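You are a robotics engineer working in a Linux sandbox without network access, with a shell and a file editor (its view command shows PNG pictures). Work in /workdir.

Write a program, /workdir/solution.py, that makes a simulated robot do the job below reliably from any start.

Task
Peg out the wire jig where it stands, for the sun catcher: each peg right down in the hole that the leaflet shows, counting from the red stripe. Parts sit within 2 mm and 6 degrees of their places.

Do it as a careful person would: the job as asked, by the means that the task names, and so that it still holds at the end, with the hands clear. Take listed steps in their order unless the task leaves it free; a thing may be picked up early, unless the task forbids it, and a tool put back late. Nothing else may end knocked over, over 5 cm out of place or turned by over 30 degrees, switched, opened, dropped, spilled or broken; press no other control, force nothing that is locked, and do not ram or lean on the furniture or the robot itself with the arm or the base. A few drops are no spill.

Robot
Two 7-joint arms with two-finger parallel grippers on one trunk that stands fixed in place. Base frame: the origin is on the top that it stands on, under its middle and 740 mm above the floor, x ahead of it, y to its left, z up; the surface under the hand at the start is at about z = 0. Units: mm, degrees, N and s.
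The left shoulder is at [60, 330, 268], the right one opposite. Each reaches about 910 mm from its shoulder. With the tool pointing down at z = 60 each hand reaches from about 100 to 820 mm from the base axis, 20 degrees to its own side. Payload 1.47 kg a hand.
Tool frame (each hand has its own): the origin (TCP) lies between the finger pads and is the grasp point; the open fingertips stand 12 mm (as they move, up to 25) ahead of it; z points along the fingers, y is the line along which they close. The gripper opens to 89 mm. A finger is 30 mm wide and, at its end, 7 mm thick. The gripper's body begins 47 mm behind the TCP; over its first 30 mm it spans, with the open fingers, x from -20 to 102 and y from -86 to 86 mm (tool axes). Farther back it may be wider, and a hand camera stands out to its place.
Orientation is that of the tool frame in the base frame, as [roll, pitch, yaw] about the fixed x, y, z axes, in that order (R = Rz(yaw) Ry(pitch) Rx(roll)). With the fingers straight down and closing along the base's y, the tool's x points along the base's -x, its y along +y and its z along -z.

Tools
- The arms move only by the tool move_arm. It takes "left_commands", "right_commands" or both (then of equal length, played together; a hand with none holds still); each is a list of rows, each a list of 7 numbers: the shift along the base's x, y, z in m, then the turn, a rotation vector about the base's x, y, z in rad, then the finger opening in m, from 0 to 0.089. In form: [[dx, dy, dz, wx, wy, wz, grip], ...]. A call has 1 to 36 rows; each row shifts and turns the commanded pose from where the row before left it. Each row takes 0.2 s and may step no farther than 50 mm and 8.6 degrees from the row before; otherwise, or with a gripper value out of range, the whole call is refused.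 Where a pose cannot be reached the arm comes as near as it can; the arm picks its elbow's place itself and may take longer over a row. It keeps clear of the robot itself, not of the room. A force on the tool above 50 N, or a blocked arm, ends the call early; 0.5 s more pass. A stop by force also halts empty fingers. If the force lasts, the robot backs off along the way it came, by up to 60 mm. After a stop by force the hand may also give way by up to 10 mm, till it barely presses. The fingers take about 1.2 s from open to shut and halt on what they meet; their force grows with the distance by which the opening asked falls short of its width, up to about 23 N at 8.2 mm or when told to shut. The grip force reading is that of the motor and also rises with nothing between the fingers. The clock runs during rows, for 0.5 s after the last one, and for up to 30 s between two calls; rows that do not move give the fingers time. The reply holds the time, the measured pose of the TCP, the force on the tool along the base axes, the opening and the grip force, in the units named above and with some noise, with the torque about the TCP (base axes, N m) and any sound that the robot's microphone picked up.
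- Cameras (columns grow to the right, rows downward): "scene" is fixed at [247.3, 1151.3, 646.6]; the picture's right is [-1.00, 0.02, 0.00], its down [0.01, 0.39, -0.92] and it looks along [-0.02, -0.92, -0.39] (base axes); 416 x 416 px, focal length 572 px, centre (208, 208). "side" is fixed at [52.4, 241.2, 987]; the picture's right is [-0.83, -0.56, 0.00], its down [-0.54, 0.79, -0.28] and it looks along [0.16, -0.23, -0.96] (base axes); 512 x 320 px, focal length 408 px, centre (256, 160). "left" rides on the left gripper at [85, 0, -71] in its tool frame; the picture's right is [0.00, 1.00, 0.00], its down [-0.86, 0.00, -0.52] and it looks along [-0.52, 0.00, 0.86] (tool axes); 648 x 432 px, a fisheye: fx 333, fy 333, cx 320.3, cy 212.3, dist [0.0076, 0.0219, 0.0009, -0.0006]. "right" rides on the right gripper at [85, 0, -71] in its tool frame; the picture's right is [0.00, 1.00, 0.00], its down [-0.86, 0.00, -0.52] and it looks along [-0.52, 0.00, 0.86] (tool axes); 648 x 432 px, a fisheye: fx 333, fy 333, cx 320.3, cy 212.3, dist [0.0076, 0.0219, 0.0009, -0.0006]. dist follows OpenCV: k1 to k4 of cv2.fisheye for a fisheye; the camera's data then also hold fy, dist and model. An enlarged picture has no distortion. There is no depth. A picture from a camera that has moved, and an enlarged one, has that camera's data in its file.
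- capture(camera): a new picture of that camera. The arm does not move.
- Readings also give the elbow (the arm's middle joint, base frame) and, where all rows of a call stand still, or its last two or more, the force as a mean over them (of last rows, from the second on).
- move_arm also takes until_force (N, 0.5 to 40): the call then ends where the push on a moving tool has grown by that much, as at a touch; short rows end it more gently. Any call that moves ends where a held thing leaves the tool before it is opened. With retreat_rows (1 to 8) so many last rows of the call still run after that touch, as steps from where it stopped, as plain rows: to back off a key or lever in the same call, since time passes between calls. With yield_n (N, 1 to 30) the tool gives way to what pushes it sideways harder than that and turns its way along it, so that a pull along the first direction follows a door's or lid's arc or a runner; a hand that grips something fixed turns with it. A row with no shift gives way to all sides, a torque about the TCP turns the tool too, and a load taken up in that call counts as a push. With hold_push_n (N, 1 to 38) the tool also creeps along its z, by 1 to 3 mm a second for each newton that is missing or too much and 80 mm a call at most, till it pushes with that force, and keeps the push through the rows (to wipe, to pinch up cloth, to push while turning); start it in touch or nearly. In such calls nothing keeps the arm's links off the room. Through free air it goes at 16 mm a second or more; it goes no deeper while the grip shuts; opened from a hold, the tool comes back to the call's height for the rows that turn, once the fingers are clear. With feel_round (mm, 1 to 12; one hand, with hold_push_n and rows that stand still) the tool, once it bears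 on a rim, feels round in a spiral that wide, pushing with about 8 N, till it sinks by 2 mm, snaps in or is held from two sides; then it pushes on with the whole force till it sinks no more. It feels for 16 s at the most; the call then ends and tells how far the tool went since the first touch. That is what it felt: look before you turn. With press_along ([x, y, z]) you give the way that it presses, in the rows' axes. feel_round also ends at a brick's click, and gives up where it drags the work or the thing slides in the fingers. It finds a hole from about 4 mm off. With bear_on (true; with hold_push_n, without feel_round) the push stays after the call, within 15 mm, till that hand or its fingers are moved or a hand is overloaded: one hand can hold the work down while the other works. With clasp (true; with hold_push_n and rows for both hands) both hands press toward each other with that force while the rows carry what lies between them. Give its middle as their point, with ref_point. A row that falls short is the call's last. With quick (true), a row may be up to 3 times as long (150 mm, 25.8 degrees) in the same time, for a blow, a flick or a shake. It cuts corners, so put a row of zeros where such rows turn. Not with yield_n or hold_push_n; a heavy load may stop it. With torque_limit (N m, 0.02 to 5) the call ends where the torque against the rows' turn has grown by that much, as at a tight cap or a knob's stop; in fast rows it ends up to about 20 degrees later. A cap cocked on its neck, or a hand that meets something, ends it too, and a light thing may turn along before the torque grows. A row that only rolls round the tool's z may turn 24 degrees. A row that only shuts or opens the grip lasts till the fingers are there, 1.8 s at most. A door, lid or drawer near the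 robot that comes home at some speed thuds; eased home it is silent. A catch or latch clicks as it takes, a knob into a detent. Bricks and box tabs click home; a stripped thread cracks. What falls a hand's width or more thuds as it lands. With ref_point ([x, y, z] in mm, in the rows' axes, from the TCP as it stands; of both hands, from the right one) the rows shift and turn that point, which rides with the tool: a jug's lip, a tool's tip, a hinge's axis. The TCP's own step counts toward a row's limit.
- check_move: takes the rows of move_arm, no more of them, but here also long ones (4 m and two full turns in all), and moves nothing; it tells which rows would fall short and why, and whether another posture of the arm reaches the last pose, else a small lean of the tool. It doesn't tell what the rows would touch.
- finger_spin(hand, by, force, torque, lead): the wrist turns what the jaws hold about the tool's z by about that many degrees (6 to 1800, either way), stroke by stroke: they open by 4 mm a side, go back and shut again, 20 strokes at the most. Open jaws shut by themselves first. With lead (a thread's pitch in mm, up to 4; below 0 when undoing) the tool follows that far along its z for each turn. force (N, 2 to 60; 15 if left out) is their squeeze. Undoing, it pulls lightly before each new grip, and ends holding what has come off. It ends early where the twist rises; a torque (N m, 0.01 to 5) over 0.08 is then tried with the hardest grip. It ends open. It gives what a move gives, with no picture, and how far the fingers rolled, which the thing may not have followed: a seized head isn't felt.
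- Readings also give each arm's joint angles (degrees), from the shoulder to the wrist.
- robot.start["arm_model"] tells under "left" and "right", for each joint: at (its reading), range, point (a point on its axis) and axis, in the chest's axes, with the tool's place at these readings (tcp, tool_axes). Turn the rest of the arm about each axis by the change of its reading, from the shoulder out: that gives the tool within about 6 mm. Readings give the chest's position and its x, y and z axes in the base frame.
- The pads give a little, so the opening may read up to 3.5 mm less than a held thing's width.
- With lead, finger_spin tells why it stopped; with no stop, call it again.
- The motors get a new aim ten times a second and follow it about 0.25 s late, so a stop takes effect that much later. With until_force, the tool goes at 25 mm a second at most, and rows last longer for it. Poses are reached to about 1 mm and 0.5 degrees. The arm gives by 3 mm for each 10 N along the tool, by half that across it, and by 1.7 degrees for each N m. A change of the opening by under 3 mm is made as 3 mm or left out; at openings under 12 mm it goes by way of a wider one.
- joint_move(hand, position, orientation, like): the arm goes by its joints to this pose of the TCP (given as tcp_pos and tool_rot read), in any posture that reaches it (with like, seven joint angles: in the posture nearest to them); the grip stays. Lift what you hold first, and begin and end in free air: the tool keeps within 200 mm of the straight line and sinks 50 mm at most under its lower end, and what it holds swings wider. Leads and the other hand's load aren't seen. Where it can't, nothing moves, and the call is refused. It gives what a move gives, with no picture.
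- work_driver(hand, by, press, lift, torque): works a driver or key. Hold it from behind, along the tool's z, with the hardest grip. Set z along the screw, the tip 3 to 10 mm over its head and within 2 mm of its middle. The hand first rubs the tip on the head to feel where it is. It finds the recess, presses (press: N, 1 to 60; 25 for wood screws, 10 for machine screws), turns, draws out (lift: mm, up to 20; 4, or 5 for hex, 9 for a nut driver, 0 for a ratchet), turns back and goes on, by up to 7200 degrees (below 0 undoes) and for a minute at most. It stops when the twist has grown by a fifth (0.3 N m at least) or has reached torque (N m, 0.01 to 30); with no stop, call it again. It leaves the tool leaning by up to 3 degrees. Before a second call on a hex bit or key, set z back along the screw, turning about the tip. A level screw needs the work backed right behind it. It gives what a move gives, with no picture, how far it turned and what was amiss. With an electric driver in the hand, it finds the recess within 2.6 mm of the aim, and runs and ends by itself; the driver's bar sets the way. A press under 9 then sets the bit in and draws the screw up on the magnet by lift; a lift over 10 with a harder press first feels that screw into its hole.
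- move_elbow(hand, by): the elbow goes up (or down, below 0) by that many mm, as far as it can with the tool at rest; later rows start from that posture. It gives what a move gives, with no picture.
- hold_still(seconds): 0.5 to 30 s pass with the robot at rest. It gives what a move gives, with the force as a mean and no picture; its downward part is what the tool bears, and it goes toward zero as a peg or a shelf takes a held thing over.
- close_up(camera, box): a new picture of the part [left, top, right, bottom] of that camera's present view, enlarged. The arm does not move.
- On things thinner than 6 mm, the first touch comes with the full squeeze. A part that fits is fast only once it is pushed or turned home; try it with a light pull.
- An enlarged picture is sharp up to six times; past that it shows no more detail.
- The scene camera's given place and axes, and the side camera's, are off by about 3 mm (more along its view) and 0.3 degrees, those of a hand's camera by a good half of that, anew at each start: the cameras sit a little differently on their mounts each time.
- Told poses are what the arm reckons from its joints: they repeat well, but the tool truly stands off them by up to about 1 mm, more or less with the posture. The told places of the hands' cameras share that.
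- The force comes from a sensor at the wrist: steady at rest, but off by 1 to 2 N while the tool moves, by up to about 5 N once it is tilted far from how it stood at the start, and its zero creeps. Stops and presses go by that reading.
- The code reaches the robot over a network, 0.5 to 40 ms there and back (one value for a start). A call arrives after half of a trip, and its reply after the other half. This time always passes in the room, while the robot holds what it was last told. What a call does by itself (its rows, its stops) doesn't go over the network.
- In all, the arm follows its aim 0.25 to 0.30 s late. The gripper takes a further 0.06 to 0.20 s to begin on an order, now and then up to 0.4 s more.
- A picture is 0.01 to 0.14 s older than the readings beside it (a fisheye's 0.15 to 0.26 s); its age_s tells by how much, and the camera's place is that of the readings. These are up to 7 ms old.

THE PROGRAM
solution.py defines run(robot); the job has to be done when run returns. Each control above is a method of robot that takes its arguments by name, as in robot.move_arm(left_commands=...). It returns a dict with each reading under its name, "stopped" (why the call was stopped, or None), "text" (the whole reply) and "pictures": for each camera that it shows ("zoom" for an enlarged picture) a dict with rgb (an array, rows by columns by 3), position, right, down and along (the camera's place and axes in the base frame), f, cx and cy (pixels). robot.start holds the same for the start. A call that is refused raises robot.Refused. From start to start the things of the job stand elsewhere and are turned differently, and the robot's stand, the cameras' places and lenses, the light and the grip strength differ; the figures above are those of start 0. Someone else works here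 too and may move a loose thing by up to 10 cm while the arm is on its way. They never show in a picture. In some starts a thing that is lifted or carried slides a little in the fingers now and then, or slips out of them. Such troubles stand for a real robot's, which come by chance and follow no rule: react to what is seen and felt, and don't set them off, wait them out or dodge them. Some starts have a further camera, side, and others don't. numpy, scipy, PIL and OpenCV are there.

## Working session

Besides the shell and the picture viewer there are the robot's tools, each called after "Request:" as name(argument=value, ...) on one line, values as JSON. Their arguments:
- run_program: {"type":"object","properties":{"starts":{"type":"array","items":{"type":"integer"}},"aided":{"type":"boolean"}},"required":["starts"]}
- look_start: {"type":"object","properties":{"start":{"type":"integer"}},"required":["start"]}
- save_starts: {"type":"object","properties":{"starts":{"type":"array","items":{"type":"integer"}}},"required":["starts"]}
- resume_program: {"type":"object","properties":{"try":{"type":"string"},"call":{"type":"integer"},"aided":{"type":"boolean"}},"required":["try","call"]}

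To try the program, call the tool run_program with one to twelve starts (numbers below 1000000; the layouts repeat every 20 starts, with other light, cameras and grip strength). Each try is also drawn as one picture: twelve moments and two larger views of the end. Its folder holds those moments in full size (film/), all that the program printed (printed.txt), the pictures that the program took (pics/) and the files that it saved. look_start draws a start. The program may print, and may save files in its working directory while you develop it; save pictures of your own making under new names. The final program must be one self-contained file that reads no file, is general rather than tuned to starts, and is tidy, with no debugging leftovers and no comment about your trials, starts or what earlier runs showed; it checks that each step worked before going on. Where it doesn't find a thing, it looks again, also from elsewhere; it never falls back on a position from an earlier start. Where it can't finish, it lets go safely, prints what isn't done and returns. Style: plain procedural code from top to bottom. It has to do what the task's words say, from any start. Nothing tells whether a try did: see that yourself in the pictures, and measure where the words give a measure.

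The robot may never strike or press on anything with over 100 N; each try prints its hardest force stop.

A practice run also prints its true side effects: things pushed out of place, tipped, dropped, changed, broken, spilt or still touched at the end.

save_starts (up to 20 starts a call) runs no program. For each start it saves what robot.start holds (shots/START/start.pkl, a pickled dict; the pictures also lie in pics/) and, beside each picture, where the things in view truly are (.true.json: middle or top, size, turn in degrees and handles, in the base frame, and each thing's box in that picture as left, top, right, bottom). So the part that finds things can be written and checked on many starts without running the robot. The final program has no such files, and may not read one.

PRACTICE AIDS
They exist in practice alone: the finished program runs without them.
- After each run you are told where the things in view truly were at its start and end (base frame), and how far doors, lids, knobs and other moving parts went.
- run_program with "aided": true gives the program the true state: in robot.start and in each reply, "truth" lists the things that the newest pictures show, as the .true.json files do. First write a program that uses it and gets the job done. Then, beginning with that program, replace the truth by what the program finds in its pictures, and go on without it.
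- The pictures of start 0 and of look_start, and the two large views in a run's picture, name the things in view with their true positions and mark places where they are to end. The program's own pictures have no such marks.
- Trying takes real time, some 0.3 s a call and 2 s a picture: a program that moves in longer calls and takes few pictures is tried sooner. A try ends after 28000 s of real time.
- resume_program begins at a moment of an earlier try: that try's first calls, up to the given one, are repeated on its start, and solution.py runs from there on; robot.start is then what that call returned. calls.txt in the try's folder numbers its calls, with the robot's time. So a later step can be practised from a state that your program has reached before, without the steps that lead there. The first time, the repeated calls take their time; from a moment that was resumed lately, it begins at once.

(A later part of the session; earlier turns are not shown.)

```bash
cd /workdir; cat > summ.py <<'E'
import json,glob,pickle
for s in range(20):
    th={}
    for f in glob.glob(f'shots/{s}/pics/*.true.json'):
        for t in json.load(open(f))['things']:
            th[(t['name'],tuple(t['centre']))]=t
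    st=pickle.load(open(f'shots/{s}/start.pkl','rb'))
    print('==',s,list(st['pictures']),st['left_tcp_pos'],st['right_tcp_pos'],st['left_tool_rot'],st['right_tool_rot'],st['chest position'])
    for k in sorted(th):
        t=th[k]
        if 'peg' in k[0] or 'jig' in k[0] or 'board' in k[0]:
            print('  ',t['name'],t['centre'],t['size'],t['yaw'],t['tilt'],t['foot_top_z'])
    print('   others:',[(k[0],k[1]) for k in sorted(th) if not('peg' in k[0] or 'jig' in k[0] or 'board' in k[0])])
E
python3 summ.py
```

```text
== 0 ['scene', 'right', 'left', 'side'] [412.9, 333.5, 279.2] [390.2, -32.6, 323.4] [-180.0, 0.1, -179.9] [-180.0, 0.0, -179.9] [0.1, -0.1, 268.0]
   green project board [280.0, -15.0, 13.0] [440.0, 200.0, 25.0] -90.0 0 [0.0, 25.0]
   jig leaflet [537.0, 26.0, 133.0] [420.0, 193.0, 265.0] -92.0 0 [0.0, 265.0]
   large blue peg [258.0, -160.0, 30.0] [24.0, 24.0, 34.0] -90.0 0 [13.0, 47.0]
   large blue peg [363.0, 158.0, 28.0] [24.0, 24.0, 34.0] 61.0 1 [11.0, 45.0]
   medium red peg [259.0, 88.0, 20.0] [18.0, 18.0, 34.0] -179.0 90 [9.0, 30.0]
   medium red peg [388.0, -185.0, 12.0] [18.0, 18.0, 34.0] -65.0 102 [-2.0, 26.0]
   small gold peg [205.0, 181.0, 28.0] [12.0, 12.0, 34.0] 132.0 0 [11.0, 45.0]
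   small gold peg [211.0, -115.0, 28.0] [12.0, 12.0, 34.0] -167.0 0 [11.0, 45.0]
   small gold peg [298.0, 86.0, 28.0] [12.0, 12.0, 34.0] -71.0 0 [11.0, 45.0]
   small gold peg [327.0, -118.0, 28.0] [12.0, 12.0, 34.0] 35.0 0 [11.0, 45.0]
   wire jig [280.0, -15.0, 19.0] [154.0, 154.0, 16.0] -90.0 0 [11.0, 27.0]
   others: [('beeswax cake', (535.0, 510.0, 7.0)), ('blue thread cone', (657.0, 305.0, 38.0)), ('green thread cone', (655.0, 420.0, 38.0)), ('orange thread cone', (640.0, 363.0, 38.0)), ('ribbon reel', (630.0, 505.0, 11.0))]
== 1 ['scene', 'right', 'left', 'side'] [396.0, 239.1, 315.1] [439.3, -144.4, 355.4] [180.0, 0.0, -180.0] [-180.0, 0.0, -179.9] [-0.0, 0.1, 268.0]
   green project board [230.0, -65.0, 13.0] [440.0, 200.0, 25.0] -90.0 0 [0.0, 25.0]
   jig leaflet [468.0, -13.0, 133.0] [420.0, 193.0, 265.0] -89.0 0 [0.0, 265.0]
   large blue peg [179.0, -175.0, 28.0] [24.0, 24.0, 34.0] 37.0 0 [11.0, 45.0]
   large blue peg [296.0, 135.0, 28.0] [24.0, 24.0, 34.0] -105.0 0 [11.0, 45.0]
   medium red peg [194.0, 118.0, 28.0] [18.0, 18.0, 34.0] -25.0 0 [11.0, 45.0]
   medium red peg [340.0, -182.0, 17.0] [18.0, 18.0, 34.0] 74.0 0 [0.0, 34.0]
   small gold peg [116.0, -152.0, 17.0] [12.0, 12.0, 34.0] -176.0 0 [0.0, 34.0]
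   small gold peg [151.0, 135.0, 28.0] [12.0, 12.0, 34.0] 41.0 0 [11.0, 45.0]
   small gold peg [253.0, 80.0, 30.0] [12.0, 12.0, 34.0] -90.0 0 [13.0, 47.0]
   small gold peg [267.0, -168.0, 28.0] [12.0, 12.0, 34.0] -177.0 0 [11.0, 45.0]
   wire jig [230.0, -65.0, 19.0] [154.0, 154.0, 16.0] -90.0 0 [11.0, 27.0]
   others: [('beeswax cake', (485.0, 460.0, 7.0)), ('blue thread cone', (607.0, 255.0, 38.0)), ('green thread cone', (605.0, 370.0, 38.0)), ('orange thread cone', (590.0, 313.0, 38.0)), ('ribbon reel', (580.0, 455.0, 11.0))]
== 2 ['scene', 'right', 'left', 'side'] [397.8, 455.2, 299.9] [461.9, 27.5, 289.7] [179.9, -0.2, 179.8] [-180.0, 0.0, -179.9] [-0.0, 0.0, 267.8]
   green project board [330.0, 85.0, 13.0] [440.0, 200.0, 25.0] -90.0 0 [0.0, 25.0]
   jig leaflet [591.0, 35.0, 133.0] [420.0, 193.0, 265.0] -90.0 0 [0.0, 265.0]
   large blue peg [310.0, -22.0, 28.0] [24.0, 24.0, 34.0] 113.0 0 [11.0, 45.0]
   large blue peg [405.0, 202.0, 28.0] [24.0, 24.0, 34.0] -170.0 0 [11.0, 45.0]
   medium red peg [281.0, 300.0, 28.0] [18.0, 18.0, 34.0] -36.0 0 [11.0, 45.0]
   medium red peg [445.0, -3.0, 17.0] [18.0, 18.0, 34.0] -13.0 0 [0.0, 34.0]
   small gold peg [237.0, 277.0, 28.0] [12.0, 12.0, 34.0] -168.0 0 [11.0, 45.0]
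   small gold peg [263.0, -60.0, 30.0] [12.0, 12.0, 34.0] -90.0 0 [13.0, 47.0]
   small gold peg [353.0, -60.0, 30.0] [12.0, 12.0, 34.0] -90.0 0 [13.0, 47.0]
   small gold peg [353.0, 230.0, 30.0] [12.0, 12.0, 34.0] -90.0 0 [13.0, 47.0]
   wire jig [330.0, 85.0, 19.0] [154.0, 154.0, 16.0] -90.0 0 [11.0, 27.0]
   others: [('beeswax cake', (585.0, 610.0, 7.0)), ('blue thread cone', (707.0, 405.0, 38.0)), ('green thread cone', (705.0, 520.0, 38.0)), ('orange thread cone', (690.0, 463.0, 38.0)), ('ribbon reel', (680.0, 605.0, 11.0))]
== 3 ['scene', 'right', 'left', 'side'] [355.8, 162.6, 359.4] [361.3, -150.0, 349.9] [-179.9, 0.1, 180.0] [180.0, 0.0, -179.9] [-0.1, 0.0, 267.8]
   green project board [330.0, -65.0, 13.0] [440.0, 200.0, 25.0] -90.0 0 [0.0, 25.0]
   jig leaflet [572.0, -135.0, 133.0] [420.0, 193.0, 265.0] -86.0 0 [0.0, 265.0]
   large blue peg [308.0, -210.0, 30.0] [24.0, 24.0, 34.0] -90.0 0 [13.0, 47.0]
   large blue peg [497.0, 152.0, 17.0] [24.0, 24.0, 34.0] 92.0 180 [0.0, 34.0]
   medium red peg [307.0, 80.0, 30.0] [18.0, 18.0, 34.0] -90.0 0 [13.0, 47.0]
   medium red peg [424.0, -235.0, 28.0] [18.0, 18.0, 34.0] -19.0 0 [11.0, 45.0]
   small gold peg [256.0, 166.0, 17.0] [12.0, 12.0, 34.0] 10.0 0 [0.0, 34.0]
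   small gold peg [263.0, -210.0, 30.0] [12.0, 12.0, 34.0] -90.0 0 [13.0, 47.0]
   small gold peg [331.0, 49.0, 28.0] [12.0, 12.0, 34.0] 41.0 0 [11.0, 45.0]
   small gold peg [353.0, -210.0, 30.0] [12.0, 12.0, 34.0] -90.0 0 [13.0, 47.0]
   wire jig [330.0, -65.0, 19.0] [154.0, 154.0, 16.0] -90.0 0 [11.0, 27.0]
   others: []
== 4 ['scene', 'right', 'left', 'side'] [360.1, 153.6, 342.3] [377.4, -106.5, 353.3] [180.0, 0.1, -180.0] [180.0, 0.2, -179.9] [0.3, 0.0, 268.0]
   green project board [330.0, -15.0, 13.0] [440.0, 200.0, 25.0] -90.0 0 [0.0, 25.0]
   jig leaflet [594.0, -81.0, 133.0] [420.0, 193.0, 265.0] -87.0 0 [0.0, 265.0]
   large blue peg [308.0, -160.0, 30.0] [24.0, 24.0, 34.0] -90.0 0 [13.0, 47.0]
   large blue peg [398.0, 130.0, 30.0] [24.0, 24.0, 34.0] -90.0 0 [13.0, 47.0]
   medium red peg [307.0, 99.0, 28.0] [18.0, 18.0, 34.0] 147.0 0 [11.0, 45.0]
   medium red peg [426.0, -232.0, 28.0] [18.0, 18.0, 34.0] -49.0 0 [11.0, 45.0]
   small gold peg [263.0, -160.0, 30.0] [12.0, 12.0, 34.0] -90.0 0 [13.0, 47.0]
   small gold peg [270.0, 101.0, 28.0] [12.0, 12.0, 34.0] 81.0 0 [11.0, 45.0]
   small gold peg [353.0, -160.0, 30.0] [12.0, 12.0, 34.0] -90.0 0 [13.0, 47.0]
   small gold peg [362.0, 95.0, 28.0] [12.0, 12.0, 34.0] -28.0 0 [11.0, 45.0]
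   wire jig [330.0, -15.0, 19.0] [154.0, 154.0, 16.0] -90.0 0 [11.0, 27.0]
   others: []
== 5 ['scene', 'right', 'left', 'side'] [475.9, 461.6, 304.0] [390.4, 27.2, 320.4] [179.9, 0.0, -179.9] [180.0, 0.0, -179.9] [0.1, -0.1, 268.0]
   green project board [180.0, -15.0, 13.0] [440.0, 200.0, 25.0] -90.0 0 [0.0, 25.0]
   jig leaflet [410.0, -29.0, 133.0] [420.0, 193.0, 265.0] -89.0 0 [0.0, 265.0]
   large blue peg [158.0, -160.0, 30.0] [24.0, 24.0, 34.0] -90.0 0 [13.0, 47.0]
   large blue peg [250.0, 202.0, 28.0] [24.0, 24.0, 34.0] -109.0 0 [11.0, 45.0]
   medium red peg [145.0, 181.0, 28.0] [18.0, 18.0, 34.0] 62.0 0 [11.0, 45.0]
   medium red peg [236.0, -125.0, 28.0] [18.0, 18.0, 34.0] 168.0 0 [11.0, 45.0]
   small gold peg [83.0, 140.0, 28.0] [12.0, 12.0, 34.0] -7.0 0 [11.0, 45.0]
   small gold peg [118.0, -179.0, 30.0] [12.0, 12.0, 34.0] 8.0 1 [13.0, 47.0]
   small gold peg [178.0, -124.0, 28.0] [12.0, 12.0, 34.0] 87.0 0 [11.0, 45.0]
   small gold peg [207.0, 159.0, 28.0] [12.0, 12.0, 34.0] 84.0 0 [11.0, 45.0]
   wire jig [180.0, -15.0, 19.0] [154.0, 154.0, 16.0] -90.0 0 [11.0, 27.0]
   others: [('beeswax cake', (435.0, 510.0, 7.0)), ('blue thread cone', (557.0, 305.0, 38.0)), ('green thread cone', (555.0, 420.0, 38.0)), ('orange thread cone', (540.0, 363.0, 38.0)), ('ribbon reel', (530.0, 505.0, 11.0))]
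== 6 ['scene', 'right', 'left', 'side'] [406.2, 436.4, 351.8] [462.0, -26.6, 307.3] [180.0, 0.2, 180.0] [180.0, 0.0, -180.0] [0.1, -0.0, 268.1]
   green project board [280.0, 35.0, 13.0] [440.0, 200.0, 25.0] -90.0 0 [0.0, 25.0]
   jig leaflet [529.0, 10.0, 133.0] [420.0, 193.0, 265.0] -92.0 0 [0.0, 265.0]
   large blue peg [228.0, -73.0, 28.0] [24.0, 24.0, 34.0] -15.0 0 [11.0, 45.0]
   large blue peg [386.0, 144.0, 17.0] [24.0, 24.0, 34.0] -167.0 0 [0.0, 34.0]
   medium red peg [257.0, 180.0, 30.0] [18.0, 18.0, 34.0] -90.0 0 [13.0, 47.0]
   medium red peg [368.0, -150.0, 28.0] [18.0, 18.0, 34.0] 144.0 0 [11.0, 45.0]
   small gold peg [182.0, 234.0, 28.0] [12.0, 12.0, 34.0] 159.0 0 [11.0, 45.0]
   small gold peg [212.0, -110.0, 30.0] [12.0, 12.0, 34.0] -90.0 0 [13.0, 47.0]
   small gold peg [306.0, -81.0, 28.0] [12.0, 12.0, 34.0] -96.0 0 [11.0, 45.0]
   small gold peg [307.0, 152.0, 28.0] [12.0, 12.0, 34.0] 171.0 0 [11.0, 45.0]
   wire jig [280.0, 35.0, 19.0] [154.0, 154.0, 16.0] -90.0 0 [11.0, 27.0]
   others: [('beeswax cake', (535.0, 560.0, 7.0)), ('blue thread cone', (657.0, 355.0, 38.0)), ('green thread cone', (655.0, 470.0, 38.0)), ('orange thread cone', (640.0, 413.0, 38.0)), ('ribbon reel', (630.0, 555.0, 11.0))]
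== 7 ['scene', 'right', 'left', 'side'] [414.2, 488.7, 316.9] [503.3, -5.6, 275.6] [-179.9, 0.0, -179.9] [-179.9, 0.0, 179.9] [0.0, -0.0, 268.0]
   green project board [280.0, 35.0, 13.0] [440.0, 200.0, 25.0] -90.0 0 [0.0, 25.0]
   jig leaflet [513.0, -48.0, 133.0] [420.0, 193.0, 265.0] -90.0 0 [0.0, 265.0]
   large blue peg [258.0, -110.0, 30.0] [24.0, 24.0, 34.0] -90.0 0 [13.0, 47.0]
   large blue peg [368.0, 247.0, 28.0] [24.0, 24.0, 34.0] 138.0 0 [11.0, 45.0]
   medium red peg [282.0, 259.0, 17.0] [18.0, 18.0, 34.0] -173.0 0 [0.0, 34.0]
   medium red peg [384.0, -135.0, 17.0] [18.0, 18.0, 34.0] -73.0 0 [0.0, 34.0]
   small gold peg [176.0, -117.0, 17.0] [12.0, 12.0, 34.0] 139.0 0 [0.0, 34.0]
   small gold peg [201.0, 261.0, 17.0] [12.0, 12.0, 34.0] -163.0 0 [0.0, 34.0]
   small gold peg [302.0, 277.0, 6.0] [12.0, 12.0, 34.0] -167.0 90 [-2.0, 14.0]
   small gold peg [303.0, -110.0, 30.0] [12.0, 12.0, 34.0] -90.0 0 [13.0, 47.0]
   wire jig [280.0, 35.0, 19.0] [154.0, 154.0, 16.0] -90.0 0 [11.0, 27.0]
   others: [('beeswax cake', (535.0, 560.0, 7.0)), ('blue thread cone', (657.0, 355.0, 38.0)), ('green thread cone', (655.0, 470.0, 38.0)), ('orange thread cone', (640.0, 413.0, 38.0)), ('ribbon reel', (630.0, 555.0, 11.0))]
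== 8 ['scene', 'right', 'left', 'side'] [469.4, 426.6, 294.5] [389.1, -41.8, 305.6] [-179.9, 0.0, -180.0] [180.0, 0.0, -179.9] [-0.2, 0.1, 268.0]
   green project board [330.0, -15.0, 13.0] [440.0, 200.0, 25.0] -90.0 0 [0.0, 25.0]
   jig leaflet [592.0, -95.0, 133.0] [420.0, 193.0, 265.0] -90.0 0 [0.0, 265.0]
   large blue peg [308.0, -160.0, 30.0] [24.0, 24.0, 34.0] -90.0 0 [13.0, 47.0]
   large blue peg [411.0, 274.0, 17.0] [24.0, 24.0, 34.0] -97.0 180 [0.0, 34.0]
   medium red peg [278.0, 201.0, 28.0] [18.0, 18.0, 34.0] -75.0 0 [11.0, 45.0]
   medium red peg [469.0, -148.0, 9.0] [18.0, 18.0, 34.0] -92.0 90 [-2.0, 19.0]
   small gold peg [237.0, -139.0, 28.0] [12.0, 12.0, 34.0] -171.0 0 [11.0, 45.0]
   small gold peg [262.0, 130.0, 30.0] [12.0, 12.0, 34.0] -90.0 0 [13.0, 47.0]
   small gold peg [337.0, 100.0, 28.0] [12.0, 12.0, 34.0] -170.0 0 [11.0, 45.0]
   small gold peg [374.0, -126.0, 28.0] [12.0, 12.0, 34.0] -77.0 0 [11.0, 45.0]
   wire jig [330.0, -15.0, 19.0] [154.0, 154.0, 16.0] -90.0 0 [11.0, 27.0]
   others: [('beeswax cake', (585.0, 510.0, 7.0)), ('blue thread cone', (707.0, 305.0, 38.0)), ('green thread cone', (705.0, 420.0, 38.0)), ('orange thread cone', (690.0, 363.0, 38.0)), ('ribbon reel', (680.0, 505.0, 11.0))]
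== 9 ['scene', 'right', 'left', 'side'] [362.1, 288.1, 354.3] [503.6, -21.4, 327.6] [-180.0, 0.0, 180.0] [179.9, 0.0, 180.0] [0.1, 0.1, 268.1]
   green project board [330.0, 35.0, 13.0] [440.0, 200.0, 25.0] -90.0 0 [0.0, 25.0]
   jig leaflet [588.0, -32.0, 133.0] [420.0, 193.0, 265.0] -82.0 0 [0.0, 265.0]
   large blue peg [309.0, -76.0, 28.0] [24.0, 24.0, 34.0] -70.0 0 [11.0, 45.0]
   large blue peg [428.0, 150.0, 28.0] [24.0, 24.0, 34.0] 137.0 0 [11.0, 45.0]
   medium red peg [307.0, 180.0, 30.0] [18.0, 18.0, 34.0] -90.0 0 [13.0, 47.0]
   medium red peg [418.0, -68.0, 28.0] [18.0, 18.0, 34.0] -23.0 0 [11.0, 45.0]
   small gold peg [220.0, 179.0, 17.0] [12.0, 12.0, 34.0] 18.0 0 [0.0, 34.0]
   small gold peg [260.0, -130.0, 30.0] [12.0, 12.0, 34.0] 75.0 3 [12.0, 47.0]
   small gold peg [348.0, -133.0, 28.0] [12.0, 12.0, 34.0] -75.0 0 [11.0, 45.0]
   small gold peg [352.0, 180.0, 30.0] [12.0, 12.0, 34.0] -90.0 0 [13.0, 47.0]
   teal project board [580.0, 240.0, 692.0] [700.0, 290.0, 23.0] -90.0 0 [680.0, 703.0]
   wire jig [330.0, 35.0, 19.0] [154.0, 154.0, 16.0] -90.0 0 [11.0, 27.0]
   others: []
== 10 ['scene', 'right', 'left', 'side'] [421.3, 192.4, 275.4] [379.9, -94.1, 351.2] [180.0, 0.2, -180.0] [-180.0, 0.0, -179.9] [0.0, 0.1, 267.9]
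   green project board [230.0, -65.0, 13.0] [440.0, 200.0, 25.0] -90.0 0 [0.0, 25.0]
   jig leaflet [483.0, -54.0, 133.0] [420.0, 193.0, 265.0] -96.0 0 [0.0, 265.0]
   large blue peg [208.0, -210.0, 30.0] [24.0, 24.0, 34.0] -90.0 0 [13.0, 47.0]
   large blue peg [304.0, 131.0, 28.0] [24.0, 24.0, 34.0] 118.0 0 [11.0, 45.0]
   medium red peg [208.0, 80.0, 30.0] [18.0, 18.0, 34.0] -90.0 0 [13.0, 47.0]
   medium red peg [271.0, -172.0, 28.0] [18.0, 18.0, 34.0] -170.0 0 [11.0, 45.0]
   small gold peg [118.0, -222.0, 17.0] [12.0, 12.0, 34.0] 28.0 0 [0.0, 34.0]
   small gold peg [159.0, 159.0, 17.0] [12.0, 12.0, 34.0] 72.0 0 [0.0, 34.0]
   small gold peg [253.0, -210.0, 30.0] [12.0, 12.0, 34.0] -90.0 0 [13.0, 47.0]
   small gold peg [253.0, 80.0, 30.0] [12.0, 12.0, 34.0] -90.0 0 [13.0, 47.0]
   wire jig [230.0, -65.0, 19.0] [154.0, 154.0, 16.0] -90.0 0 [11.0, 27.0]
   others: [('beeswax cake', (485.0, 460.0, 7.0)), ('blue thread cone', (607.0, 255.0, 38.0)), ('green thread cone', (605.0, 370.0, 38.0)), ('orange thread cone', (590.0, 313.0, 38.0)), ('ribbon reel', (580.0, 455.0, 11.0))]
== 11 ['scene', 'right', 'left', 'side'] [382.9, 82.5, 331.7] [417.6, -263.8, 350.9] [179.9, 0.0, 180.0] [180.0, 0.1, 180.0] [0.0, -0.1, 267.9]
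   green project board [330.0, -115.0, 13.0] [440.0, 200.0, 25.0] -90.0 0 [0.0, 25.0]
   jig leaflet [591.0, -175.0, 133.0] [420.0, 193.0, 265.0] -97.0 0 [0.0, 265.0]
   large blue peg [308.0, -260.0, 30.0] [24.0, 24.0, 34.0] -90.0 0 [13.0, 47.0]
   large blue peg [495.0, 92.0, 17.0] [24.0, 24.0, 34.0] 146.0 180 [0.0, 34.0]
   medium red peg [283.0, -9.0, 28.0] [18.0, 18.0, 34.0] 1.0 0 [11.0, 45.0]
   medium red peg [398.0, -260.0, 30.0] [18.0, 18.0, 34.0] -90.0 0 [13.0, 47.0]
   small gold peg [262.0, 30.0, 30.0] [12.0, 12.0, 34.0] -90.0 0 [13.0, 47.0]
   small gold peg [263.0, -260.0, 30.0] [12.0, 12.0, 34.0] -90.0 0 [13.0, 47.0]
   small gold peg [338.0, -10.0, 17.0] [12.0, 12.0, 34.0] -179.0 90 [10.0, 24.0]
   small gold peg [352.0, -232.0, 28.0] [12.0, 12.0, 34.0] 170.0 0 [11.0, 45.0]
   wire jig [330.0, -115.0, 19.0] [154.0, 154.0, 16.0] -90.0 0 [11.0, 27.0]
   others: []
== 12 ['scene', 'right', 'left', 'side'] [432.2, 375.8, 305.0] [459.1, -57.6, 252.9] [-179.8, 0.1, -179.8] [180.0, 0.0, 180.0] [0.1, 0.0, 268.1]
   green project board [330.0, -15.0, 13.0] [440.0, 200.0, 25.0] -90.0 0 [0.0, 25.0]
   jig leaflet [587.0, -45.0, 133.0] [420.0, 193.0, 265.0] -89.0 0 [0.0, 265.0]
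   large blue peg [309.0, -117.0, 23.0] [24.0, 24.0, 34.0] 1.0 90 [9.0, 37.0]
   large blue peg [440.0, 182.0, 17.0] [24.0, 24.0, 34.0] 89.0 0 [0.0, 34.0]
   medium red peg [304.0, 170.0, 28.0] [18.0, 18.0, 34.0] 95.0 0 [11.0, 45.0]
   medium red peg [439.0, -89.0, 17.0] [18.0, 18.0, 34.0] 151.0 0 [0.0, 34.0]
   small gold peg [226.0, 181.0, 17.0] [12.0, 12.0, 34.0] 140.0 0 [0.0, 34.0]
   small gold peg [262.0, -160.0, 30.0] [12.0, 12.0, 34.0] -90.0 0 [13.0, 47.0]
   small gold peg [352.0, -160.0, 30.0] [12.0, 12.0, 34.0] -90.0 0 [13.0, 47.0]
   small gold peg [352.0, 130.0, 30.0] [12.0, 12.0, 34.0] -90.0 0 [13.0, 47.0]
   wire jig [330.0, -15.0, 19.0] [154.0, 154.0, 16.0] -90.0 0 [11.0, 27.0]
   others: [('beeswax cake', (585.0, 510.0, 7.0)), ('blue thread cone', (707.0, 305.0, 38.0)), ('green thread cone', (705.0, 420.0, 38.0)), ('orange thread cone', (690.0, 363.0, 38.0)), ('ribbon reel', (680.0, 505.0, 11.0))]
== 13 ['scene', 'right', 'left', 'side'] [424.5, 438.8, 276.7] [386.1, -66.3, 321.5] [-180.0, 0.0, -179.9] [180.0, 0.1, 180.0] [0.0, -0.1, 267.9]
   green project board [230.0, -15.0, 13.0] [440.0, 200.0, 25.0] -90.0 0 [0.0, 25.0]
   jig leaflet [488.0, -65.0, 133.0] [420.0, 193.0, 265.0] -86.0 0 [0.0, 265.0]
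   large blue peg [208.0, -160.0, 30.0] [24.0, 24.0, 34.0] -90.0 0 [13.0, 47.0]
   large blue peg [314.0, 201.0, 28.0] [24.0, 24.0, 34.0] -55.0 0 [11.0, 45.0]
   medium red peg [188.0, 89.0, 28.0] [18.0, 18.0, 34.0] 38.0 0 [11.0, 45.0]
   medium red peg [339.0, -166.0, 17.0] [18.0, 18.0, 34.0] 106.0 0 [0.0, 34.0]
   small gold peg [131.0, -136.0, 28.0] [12.0, 12.0, 34.0] -30.0 0 [11.0, 45.0]
   small gold peg [147.0, 178.0, 28.0] [12.0, 12.0, 34.0] 83.0 0 [11.0, 45.0]
   small gold peg [235.0, -125.0, 28.0] [12.0, 12.0, 34.0] 98.0 0 [11.0, 45.0]
   small gold peg [270.0, 86.0, 28.0] [12.0, 12.0, 34.0] -79.0 0 [11.0, 45.0]
   wire jig [230.0, -15.0, 19.0] [154.0, 154.0, 16.0] -90.0 0 [11.0, 27.0]
   others: [('beeswax cake', (485.0, 510.0, 7.0)), ('blue thread cone', (607.0, 305.0, 38.0)), ('green thread cone', (605.0, 420.0, 38.0)), ('orange thread cone', (590.0, 363.0, 38.0)), ('ribbon reel', (580.0, 505.0, 11.0))]
== 14 ['scene', 'right', 'left', 'side'] [368.0, 507.4, 360.4] [457.5, 68.5, 252.4] [180.0, 0.0, -179.9] [180.0, 0.0, -180.0] [-0.1, 0.3, 267.9]
   green project board [330.0, 85.0, 13.0] [440.0, 200.0, 25.0] -90.0 0 [0.0, 25.0]
   jig leaflet [578.0, 54.0, 133.0] [420.0, 193.0, 265.0] -86.0 0 [0.0, 265.0]
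   large blue peg [308.0, -60.0, 30.0] [24.0, 24.0, 34.0] -90.0 0 [13.0, 47.0]
   large blue peg [436.0, 227.0, 17.0] [24.0, 24.0, 34.0] 117.0 0 [0.0, 34.0]
   medium red peg [289.0, 309.0, 17.0] [18.0, 18.0, 34.0] -163.0 0 [0.0, 34.0]
   medium red peg [444.0, -53.0, 17.0] [18.0, 18.0, 34.0] -17.0 0 [0.0, 34.0]
   small gold peg [238.0, 285.0, 28.0] [12.0, 12.0, 34.0] -116.0 0 [11.0, 45.0]
   small gold peg [243.0, -80.0, 30.0] [12.0, 12.0, 34.0] 167.0 3 [12.0, 47.0]
   small gold peg [331.0, -22.0, 28.0] [12.0, 12.0, 34.0] -142.0 0 [11.0, 45.0]
   small gold peg [392.0, 192.0, 28.0] [12.0, 12.0, 34.0] 89.0 0 [11.0, 45.0]
   wire jig [330.0, 85.0, 19.0] [154.0, 154.0, 16.0] -90.0 0 [11.0, 27.0]
   others: [('beeswax cake', (585.0, 610.0, 7.0))]
== 15 ['scene', 'right', 'left', 'side'] [415.3, 390.1, 279.7] [462.8, -3.2, 306.2] [179.9, 0.0, -180.0] [180.0, 0.0, 180.0] [0.0, -0.0, 268.1]
   green project board [330.0, 35.0, 13.0] [440.0, 200.0, 25.0] -90.0 0 [0.0, 25.0]
   jig leaflet [561.0, 47.0, 133.0] [420.0, 193.0, 265.0] -92.0 0 [0.0, 265.0]
   large blue peg [308.0, -110.0, 30.0] [24.0, 24.0, 34.0] -90.0 0 [13.0, 47.0]
   large blue peg [412.0, 230.0, 28.0] [24.0, 24.0, 34.0] 22.0 0 [11.0, 45.0]
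   medium red peg [294.0, 150.0, 28.0] [18.0, 18.0, 34.0] 88.0 0 [11.0, 45.0]
   medium red peg [379.0, -145.0, 28.0] [18.0, 18.0, 34.0] -80.0 0 [11.0, 45.0]
   small gold peg [216.0, -107.0, 17.0] [12.0, 12.0, 34.0] -169.0 0 [0.0, 34.0]
   small gold peg [217.0, 237.0, 17.0] [12.0, 12.0, 34.0] 18.0 0 [0.0, 34.0]
   small gold peg [339.0, 149.0, 28.0] [12.0, 12.0, 34.0] 93.0 0 [11.0, 45.0]
   small gold peg [353.0, -110.0, 30.0] [12.0, 12.0, 34.0] -90.0 0 [13.0, 47.0]
   wire jig [330.0, 35.0, 19.0] [154.0, 154.0, 16.0] -90.0 0 [11.0, 27.0]
   others: [('beeswax cake', (585.0, 560.0, 7.0)), ('blue thread cone', (707.0, 355.0, 38.0)), ('green thread cone', (705.0, 470.0, 38.0)), ('orange thread cone', (690.0, 413.0, 38.0)), ('ribbon reel', (680.0, 555.0, 11.0))]
== 16 ['scene', 'right', 'left', 'side'] [512.1, 400.2, 259.2] [382.4, -80.9, 334.4] [-180.0, 0.0, -179.9] [180.0, 0.1, -179.9] [-0.1, 0.1, 268.0]
   green project board [280.0, -15.0, 13.0] [440.0, 200.0, 25.0] -90.0 0 [0.0, 25.0]
   jig leaflet [528.0, 18.0, 133.0] [420.0, 193.0, 265.0] -97.0 0 [0.0, 265.0]
   large blue peg [258.0, -160.0, 30.0] [24.0, 24.0, 34.0] -90.0 0 [13.0, 47.0]
   large blue peg [349.0, 198.0, 28.0] [24.0, 24.0, 34.0] -123.0 0 [11.0, 45.0]
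   medium red peg [257.0, 104.0, 28.0] [18.0, 18.0, 34.0] -135.0 0 [11.0, 45.0]
   medium red peg [348.0, -160.0, 30.0] [18.0, 18.0, 34.0] -90.0 0 [13.0, 47.0]
   small gold peg [166.0, 197.0, 17.0] [12.0, 12.0, 34.0] -110.0 0 [0.0, 34.0]
   small gold peg [213.0, -160.0, 30.0] [12.0, 12.0, 34.0] -90.0 0 [13.0, 47.0]
   small gold peg [292.0, 194.0, 28.0] [12.0, 12.0, 34.0] -60.0 0 [11.0, 45.0]
   small gold peg [303.0, -160.0, 30.0] [12.0, 12.0, 34.0] -90.0 0 [13.0, 47.0]
   wire jig [280.0, -15.0, 19.0] [154.0, 154.0, 16.0] -90.0 0 [11.0, 27.0]
   others: [('beeswax cake', (535.0, 510.0, 7.0)), ('blue thread cone', (657.0, 305.0, 38.0)), ('green thread cone', (655.0, 420.0, 38.0)), ('orange thread cone', (640.0, 363.0, 38.0)), ('ribbon reel', (630.0, 505.0, 11.0))]
== 17 ['scene', 'right', 'left', 'side'] [410.4, 316.5, 250.3] [462.9, -8.4, 289.1] [180.0, 0.0, 180.0] [-179.9, 0.1, 179.9] [0.1, 0.1, 268.0]
   green project board [230.0, -15.0, 13.0] [440.0, 200.0, 25.0] -90.0 0 [0.0, 25.0]
   jig leaflet [491.0, 28.0, 133.0] [420.0, 193.0, 265.0] -86.0 0 [0.0, 265.0]
   large blue peg [207.0, -160.0, 30.0] [24.0, 24.0, 34.0] -90.0 0 [13.0, 47.0]
   large blue peg [336.0, 184.0, 17.0] [24.0, 24.0, 34.0] 89.0 0 [0.0, 34.0]
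   medium red peg [187.0, 161.0, 28.0] [18.0, 18.0, 34.0] -146.0 0 [11.0, 45.0]
   medium red peg [306.0, -205.0, 28.0] [18.0, 18.0, 34.0] 44.0 0 [11.0, 45.0]
   small gold peg [118.0, -175.0, 17.0] [12.0, 12.0, 34.0] -67.0 0 [0.0, 34.0]
   small gold peg [125.0, 157.0, 17.0] [12.0, 12.0, 34.0] 136.0 0 [0.0, 34.0]
   small gold peg [247.0, 97.0, 28.0] [12.0, 12.0, 34.0] 113.0 0 [11.0, 45.0]
   small gold peg [253.0, -160.0, 30.0] [12.0, 12.0, 34.0] -90.0 0 [13.0, 47.0]
   wire jig [230.0, -15.0, 19.0] [154.0, 154.0, 16.0] -90.0 0 [11.0, 27.0]
   others: [('beeswax cake', (485.0, 510.0, 7.0)), ('blue thread cone', (607.0, 305.0, 38.0)), ('green thread cone', (605.0, 420.0, 38.0)), ('orange thread cone', (590.0, 363.0, 38.0)), ('ribbon reel', (580.0, 505.0, 11.0))]
== 18 ['scene', 'right', 'left', 'side'] [425.0, 182.5, 276.8] [407.8, -218.1, 308.9] [-179.8, 0.0, -179.9] [180.0, -0.1, -179.9] [0.1, 0.2, 267.9]
   green project board [330.0, -115.0, 13.0] [440.0, 200.0, 25.0] -90.0 0 [0.0, 25.0]
   jig leaflet [593.0, -132.0, 133.0] [420.0, 193.0, 265.0] -88.0 0 [0.0, 265.0]
   large blue peg [308.0, -260.0, 30.0] [24.0, 24.0, 34.0] -90.0 0 [13.0, 47.0]
   large blue peg [398.0, 82.0, 28.0] [24.0, 24.0, 34.0] 68.0 0 [11.0, 45.0]
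   medium red peg [300.0, 101.0, 28.0] [18.0, 18.0, 34.0] 118.0 0 [11.0, 45.0]
   medium red peg [398.0, -260.0, 30.0] [18.0, 18.0, 34.0] -90.0 0 [13.0, 47.0]
   small gold peg [221.0, -242.0, 17.0] [12.0, 12.0, 34.0] 103.0 0 [0.0, 34.0]
   small gold peg [255.0, 53.0, 28.0] [12.0, 12.0, 34.0] 6.0 0 [11.0, 45.0]
   small gold peg [353.0, -260.0, 30.0] [12.0, 12.0, 34.0] -90.0 0 [13.0, 47.0]
   small gold peg [353.0, 50.0, 30.0] [12.0, 12.0, 34.0] 151.0 1 [13.0, 47.0]
   wire jig [330.0, -115.0, 19.0] [154.0, 154.0, 16.0] -90.0 0 [11.0, 27.0]
   others: [('beeswax cake', (585.0, 410.0, 7.0)), ('blue thread cone', (707.0, 205.0, 38.0)), ('green thread cone', (705.0, 320.0, 38.0)), ('orange thread cone', (690.0, 263.0, 38.0)), ('ribbon reel', (680.0, 405.0, 11.0))]
== 19 ['scene', 'right', 'left', 'side'] [396.5, 239.2, 353.2] [370.9, -124.1, 344.5] [180.0, 0.0, -179.9] [180.0, 0.0, -179.9] [-0.1, -0.1, 268.1]
   green project board [330.0, -65.0, 13.0] [440.0, 200.0, 25.0] -90.0 0 [0.0, 25.0]
   jig leaflet [592.0, -76.0, 133.0] [420.0, 193.0, 265.0] -98.0 0 [0.0, 265.0]
   large blue peg [308.0, -210.0, 30.0] [24.0, 24.0, 34.0] -90.0 0 [13.0, 47.0]
   large blue peg [428.0, 44.0, 28.0] [24.0, 24.0, 34.0] 165.0 0 [11.0, 45.0]
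   medium red peg [296.0, 151.0, 28.0] [18.0, 18.0, 34.0] -141.0 0 [11.0, 45.0]
   medium red peg [437.0, -193.0, 17.0] [18.0, 18.0, 34.0] 48.0 0 [0.0, 34.0]
   small gold peg [230.0, 168.0, 17.0] [12.0, 12.0, 34.0] 39.0 0 [0.0, 34.0]
   small gold peg [239.0, -208.0, 30.0] [12.0, 12.0, 34.0] -168.0 1 [13.0, 47.0]
   small gold peg [353.0, -210.0, 30.0] [12.0, 12.0, 34.0] -90.0 0 [13.0, 47.0]
   small gold peg [364.0, 43.0, 28.0] [12.0, 12.0, 34.0] 39.0 0 [11.0, 45.0]
   wire jig [330.0, -65.0, 19.0] [154.0, 154.0, 16.0] -90.0 0 [11.0, 27.0]
   others: [('blue thread cone', (707.0, 255.0, 38.0)), ('orange thread cone', (690.0, 313.0, 38.0))]
```

```bash
cd /workdir; cat > mont.py <<'E'
import pickle,numpy as np,cv2,sys
def mont(ims,n,sc=1):
    h=max(i.shape[0] for i in ims);w=max(i.shape[1] for i in ims)
    r=(len(ims)+n-1)//n
    o=np.zeros((r*h,n*w,3),np.uint8)
    for k,i in enumerate(ims):
        o[k//n*h:k//n*h+i.shape[0],k%n*w:k%n*w+i.shape[1]]=i
    return cv2.resize(o,None,fx=sc,fy=sc,interpolation=cv2.INTER_AREA if sc<1 else cv2.INTER_CUBIC)
if __name__=='__main__':
  for cam in ['scene','right','left','side']:
    ims=[]
    for s in range(20):
        st=pickle.load(open(f'shots/{s}/start.pkl','rb'))
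        if cam in st['pictures']:
            im=st['pictures'][cam]['rgb'][:,:,::-1].copy()
            cv2.putText(im,str(s),(5,25),0,0.9,(0,0,255),2)
            ims.append(im)
    cv2.imwrite(f'm_{cam}.png',mont(ims,5 if cam=='scene' else 4,0.9 if cam=='scene' else 0.75))
E
python3 mont.py
```

```text
(no output)
```

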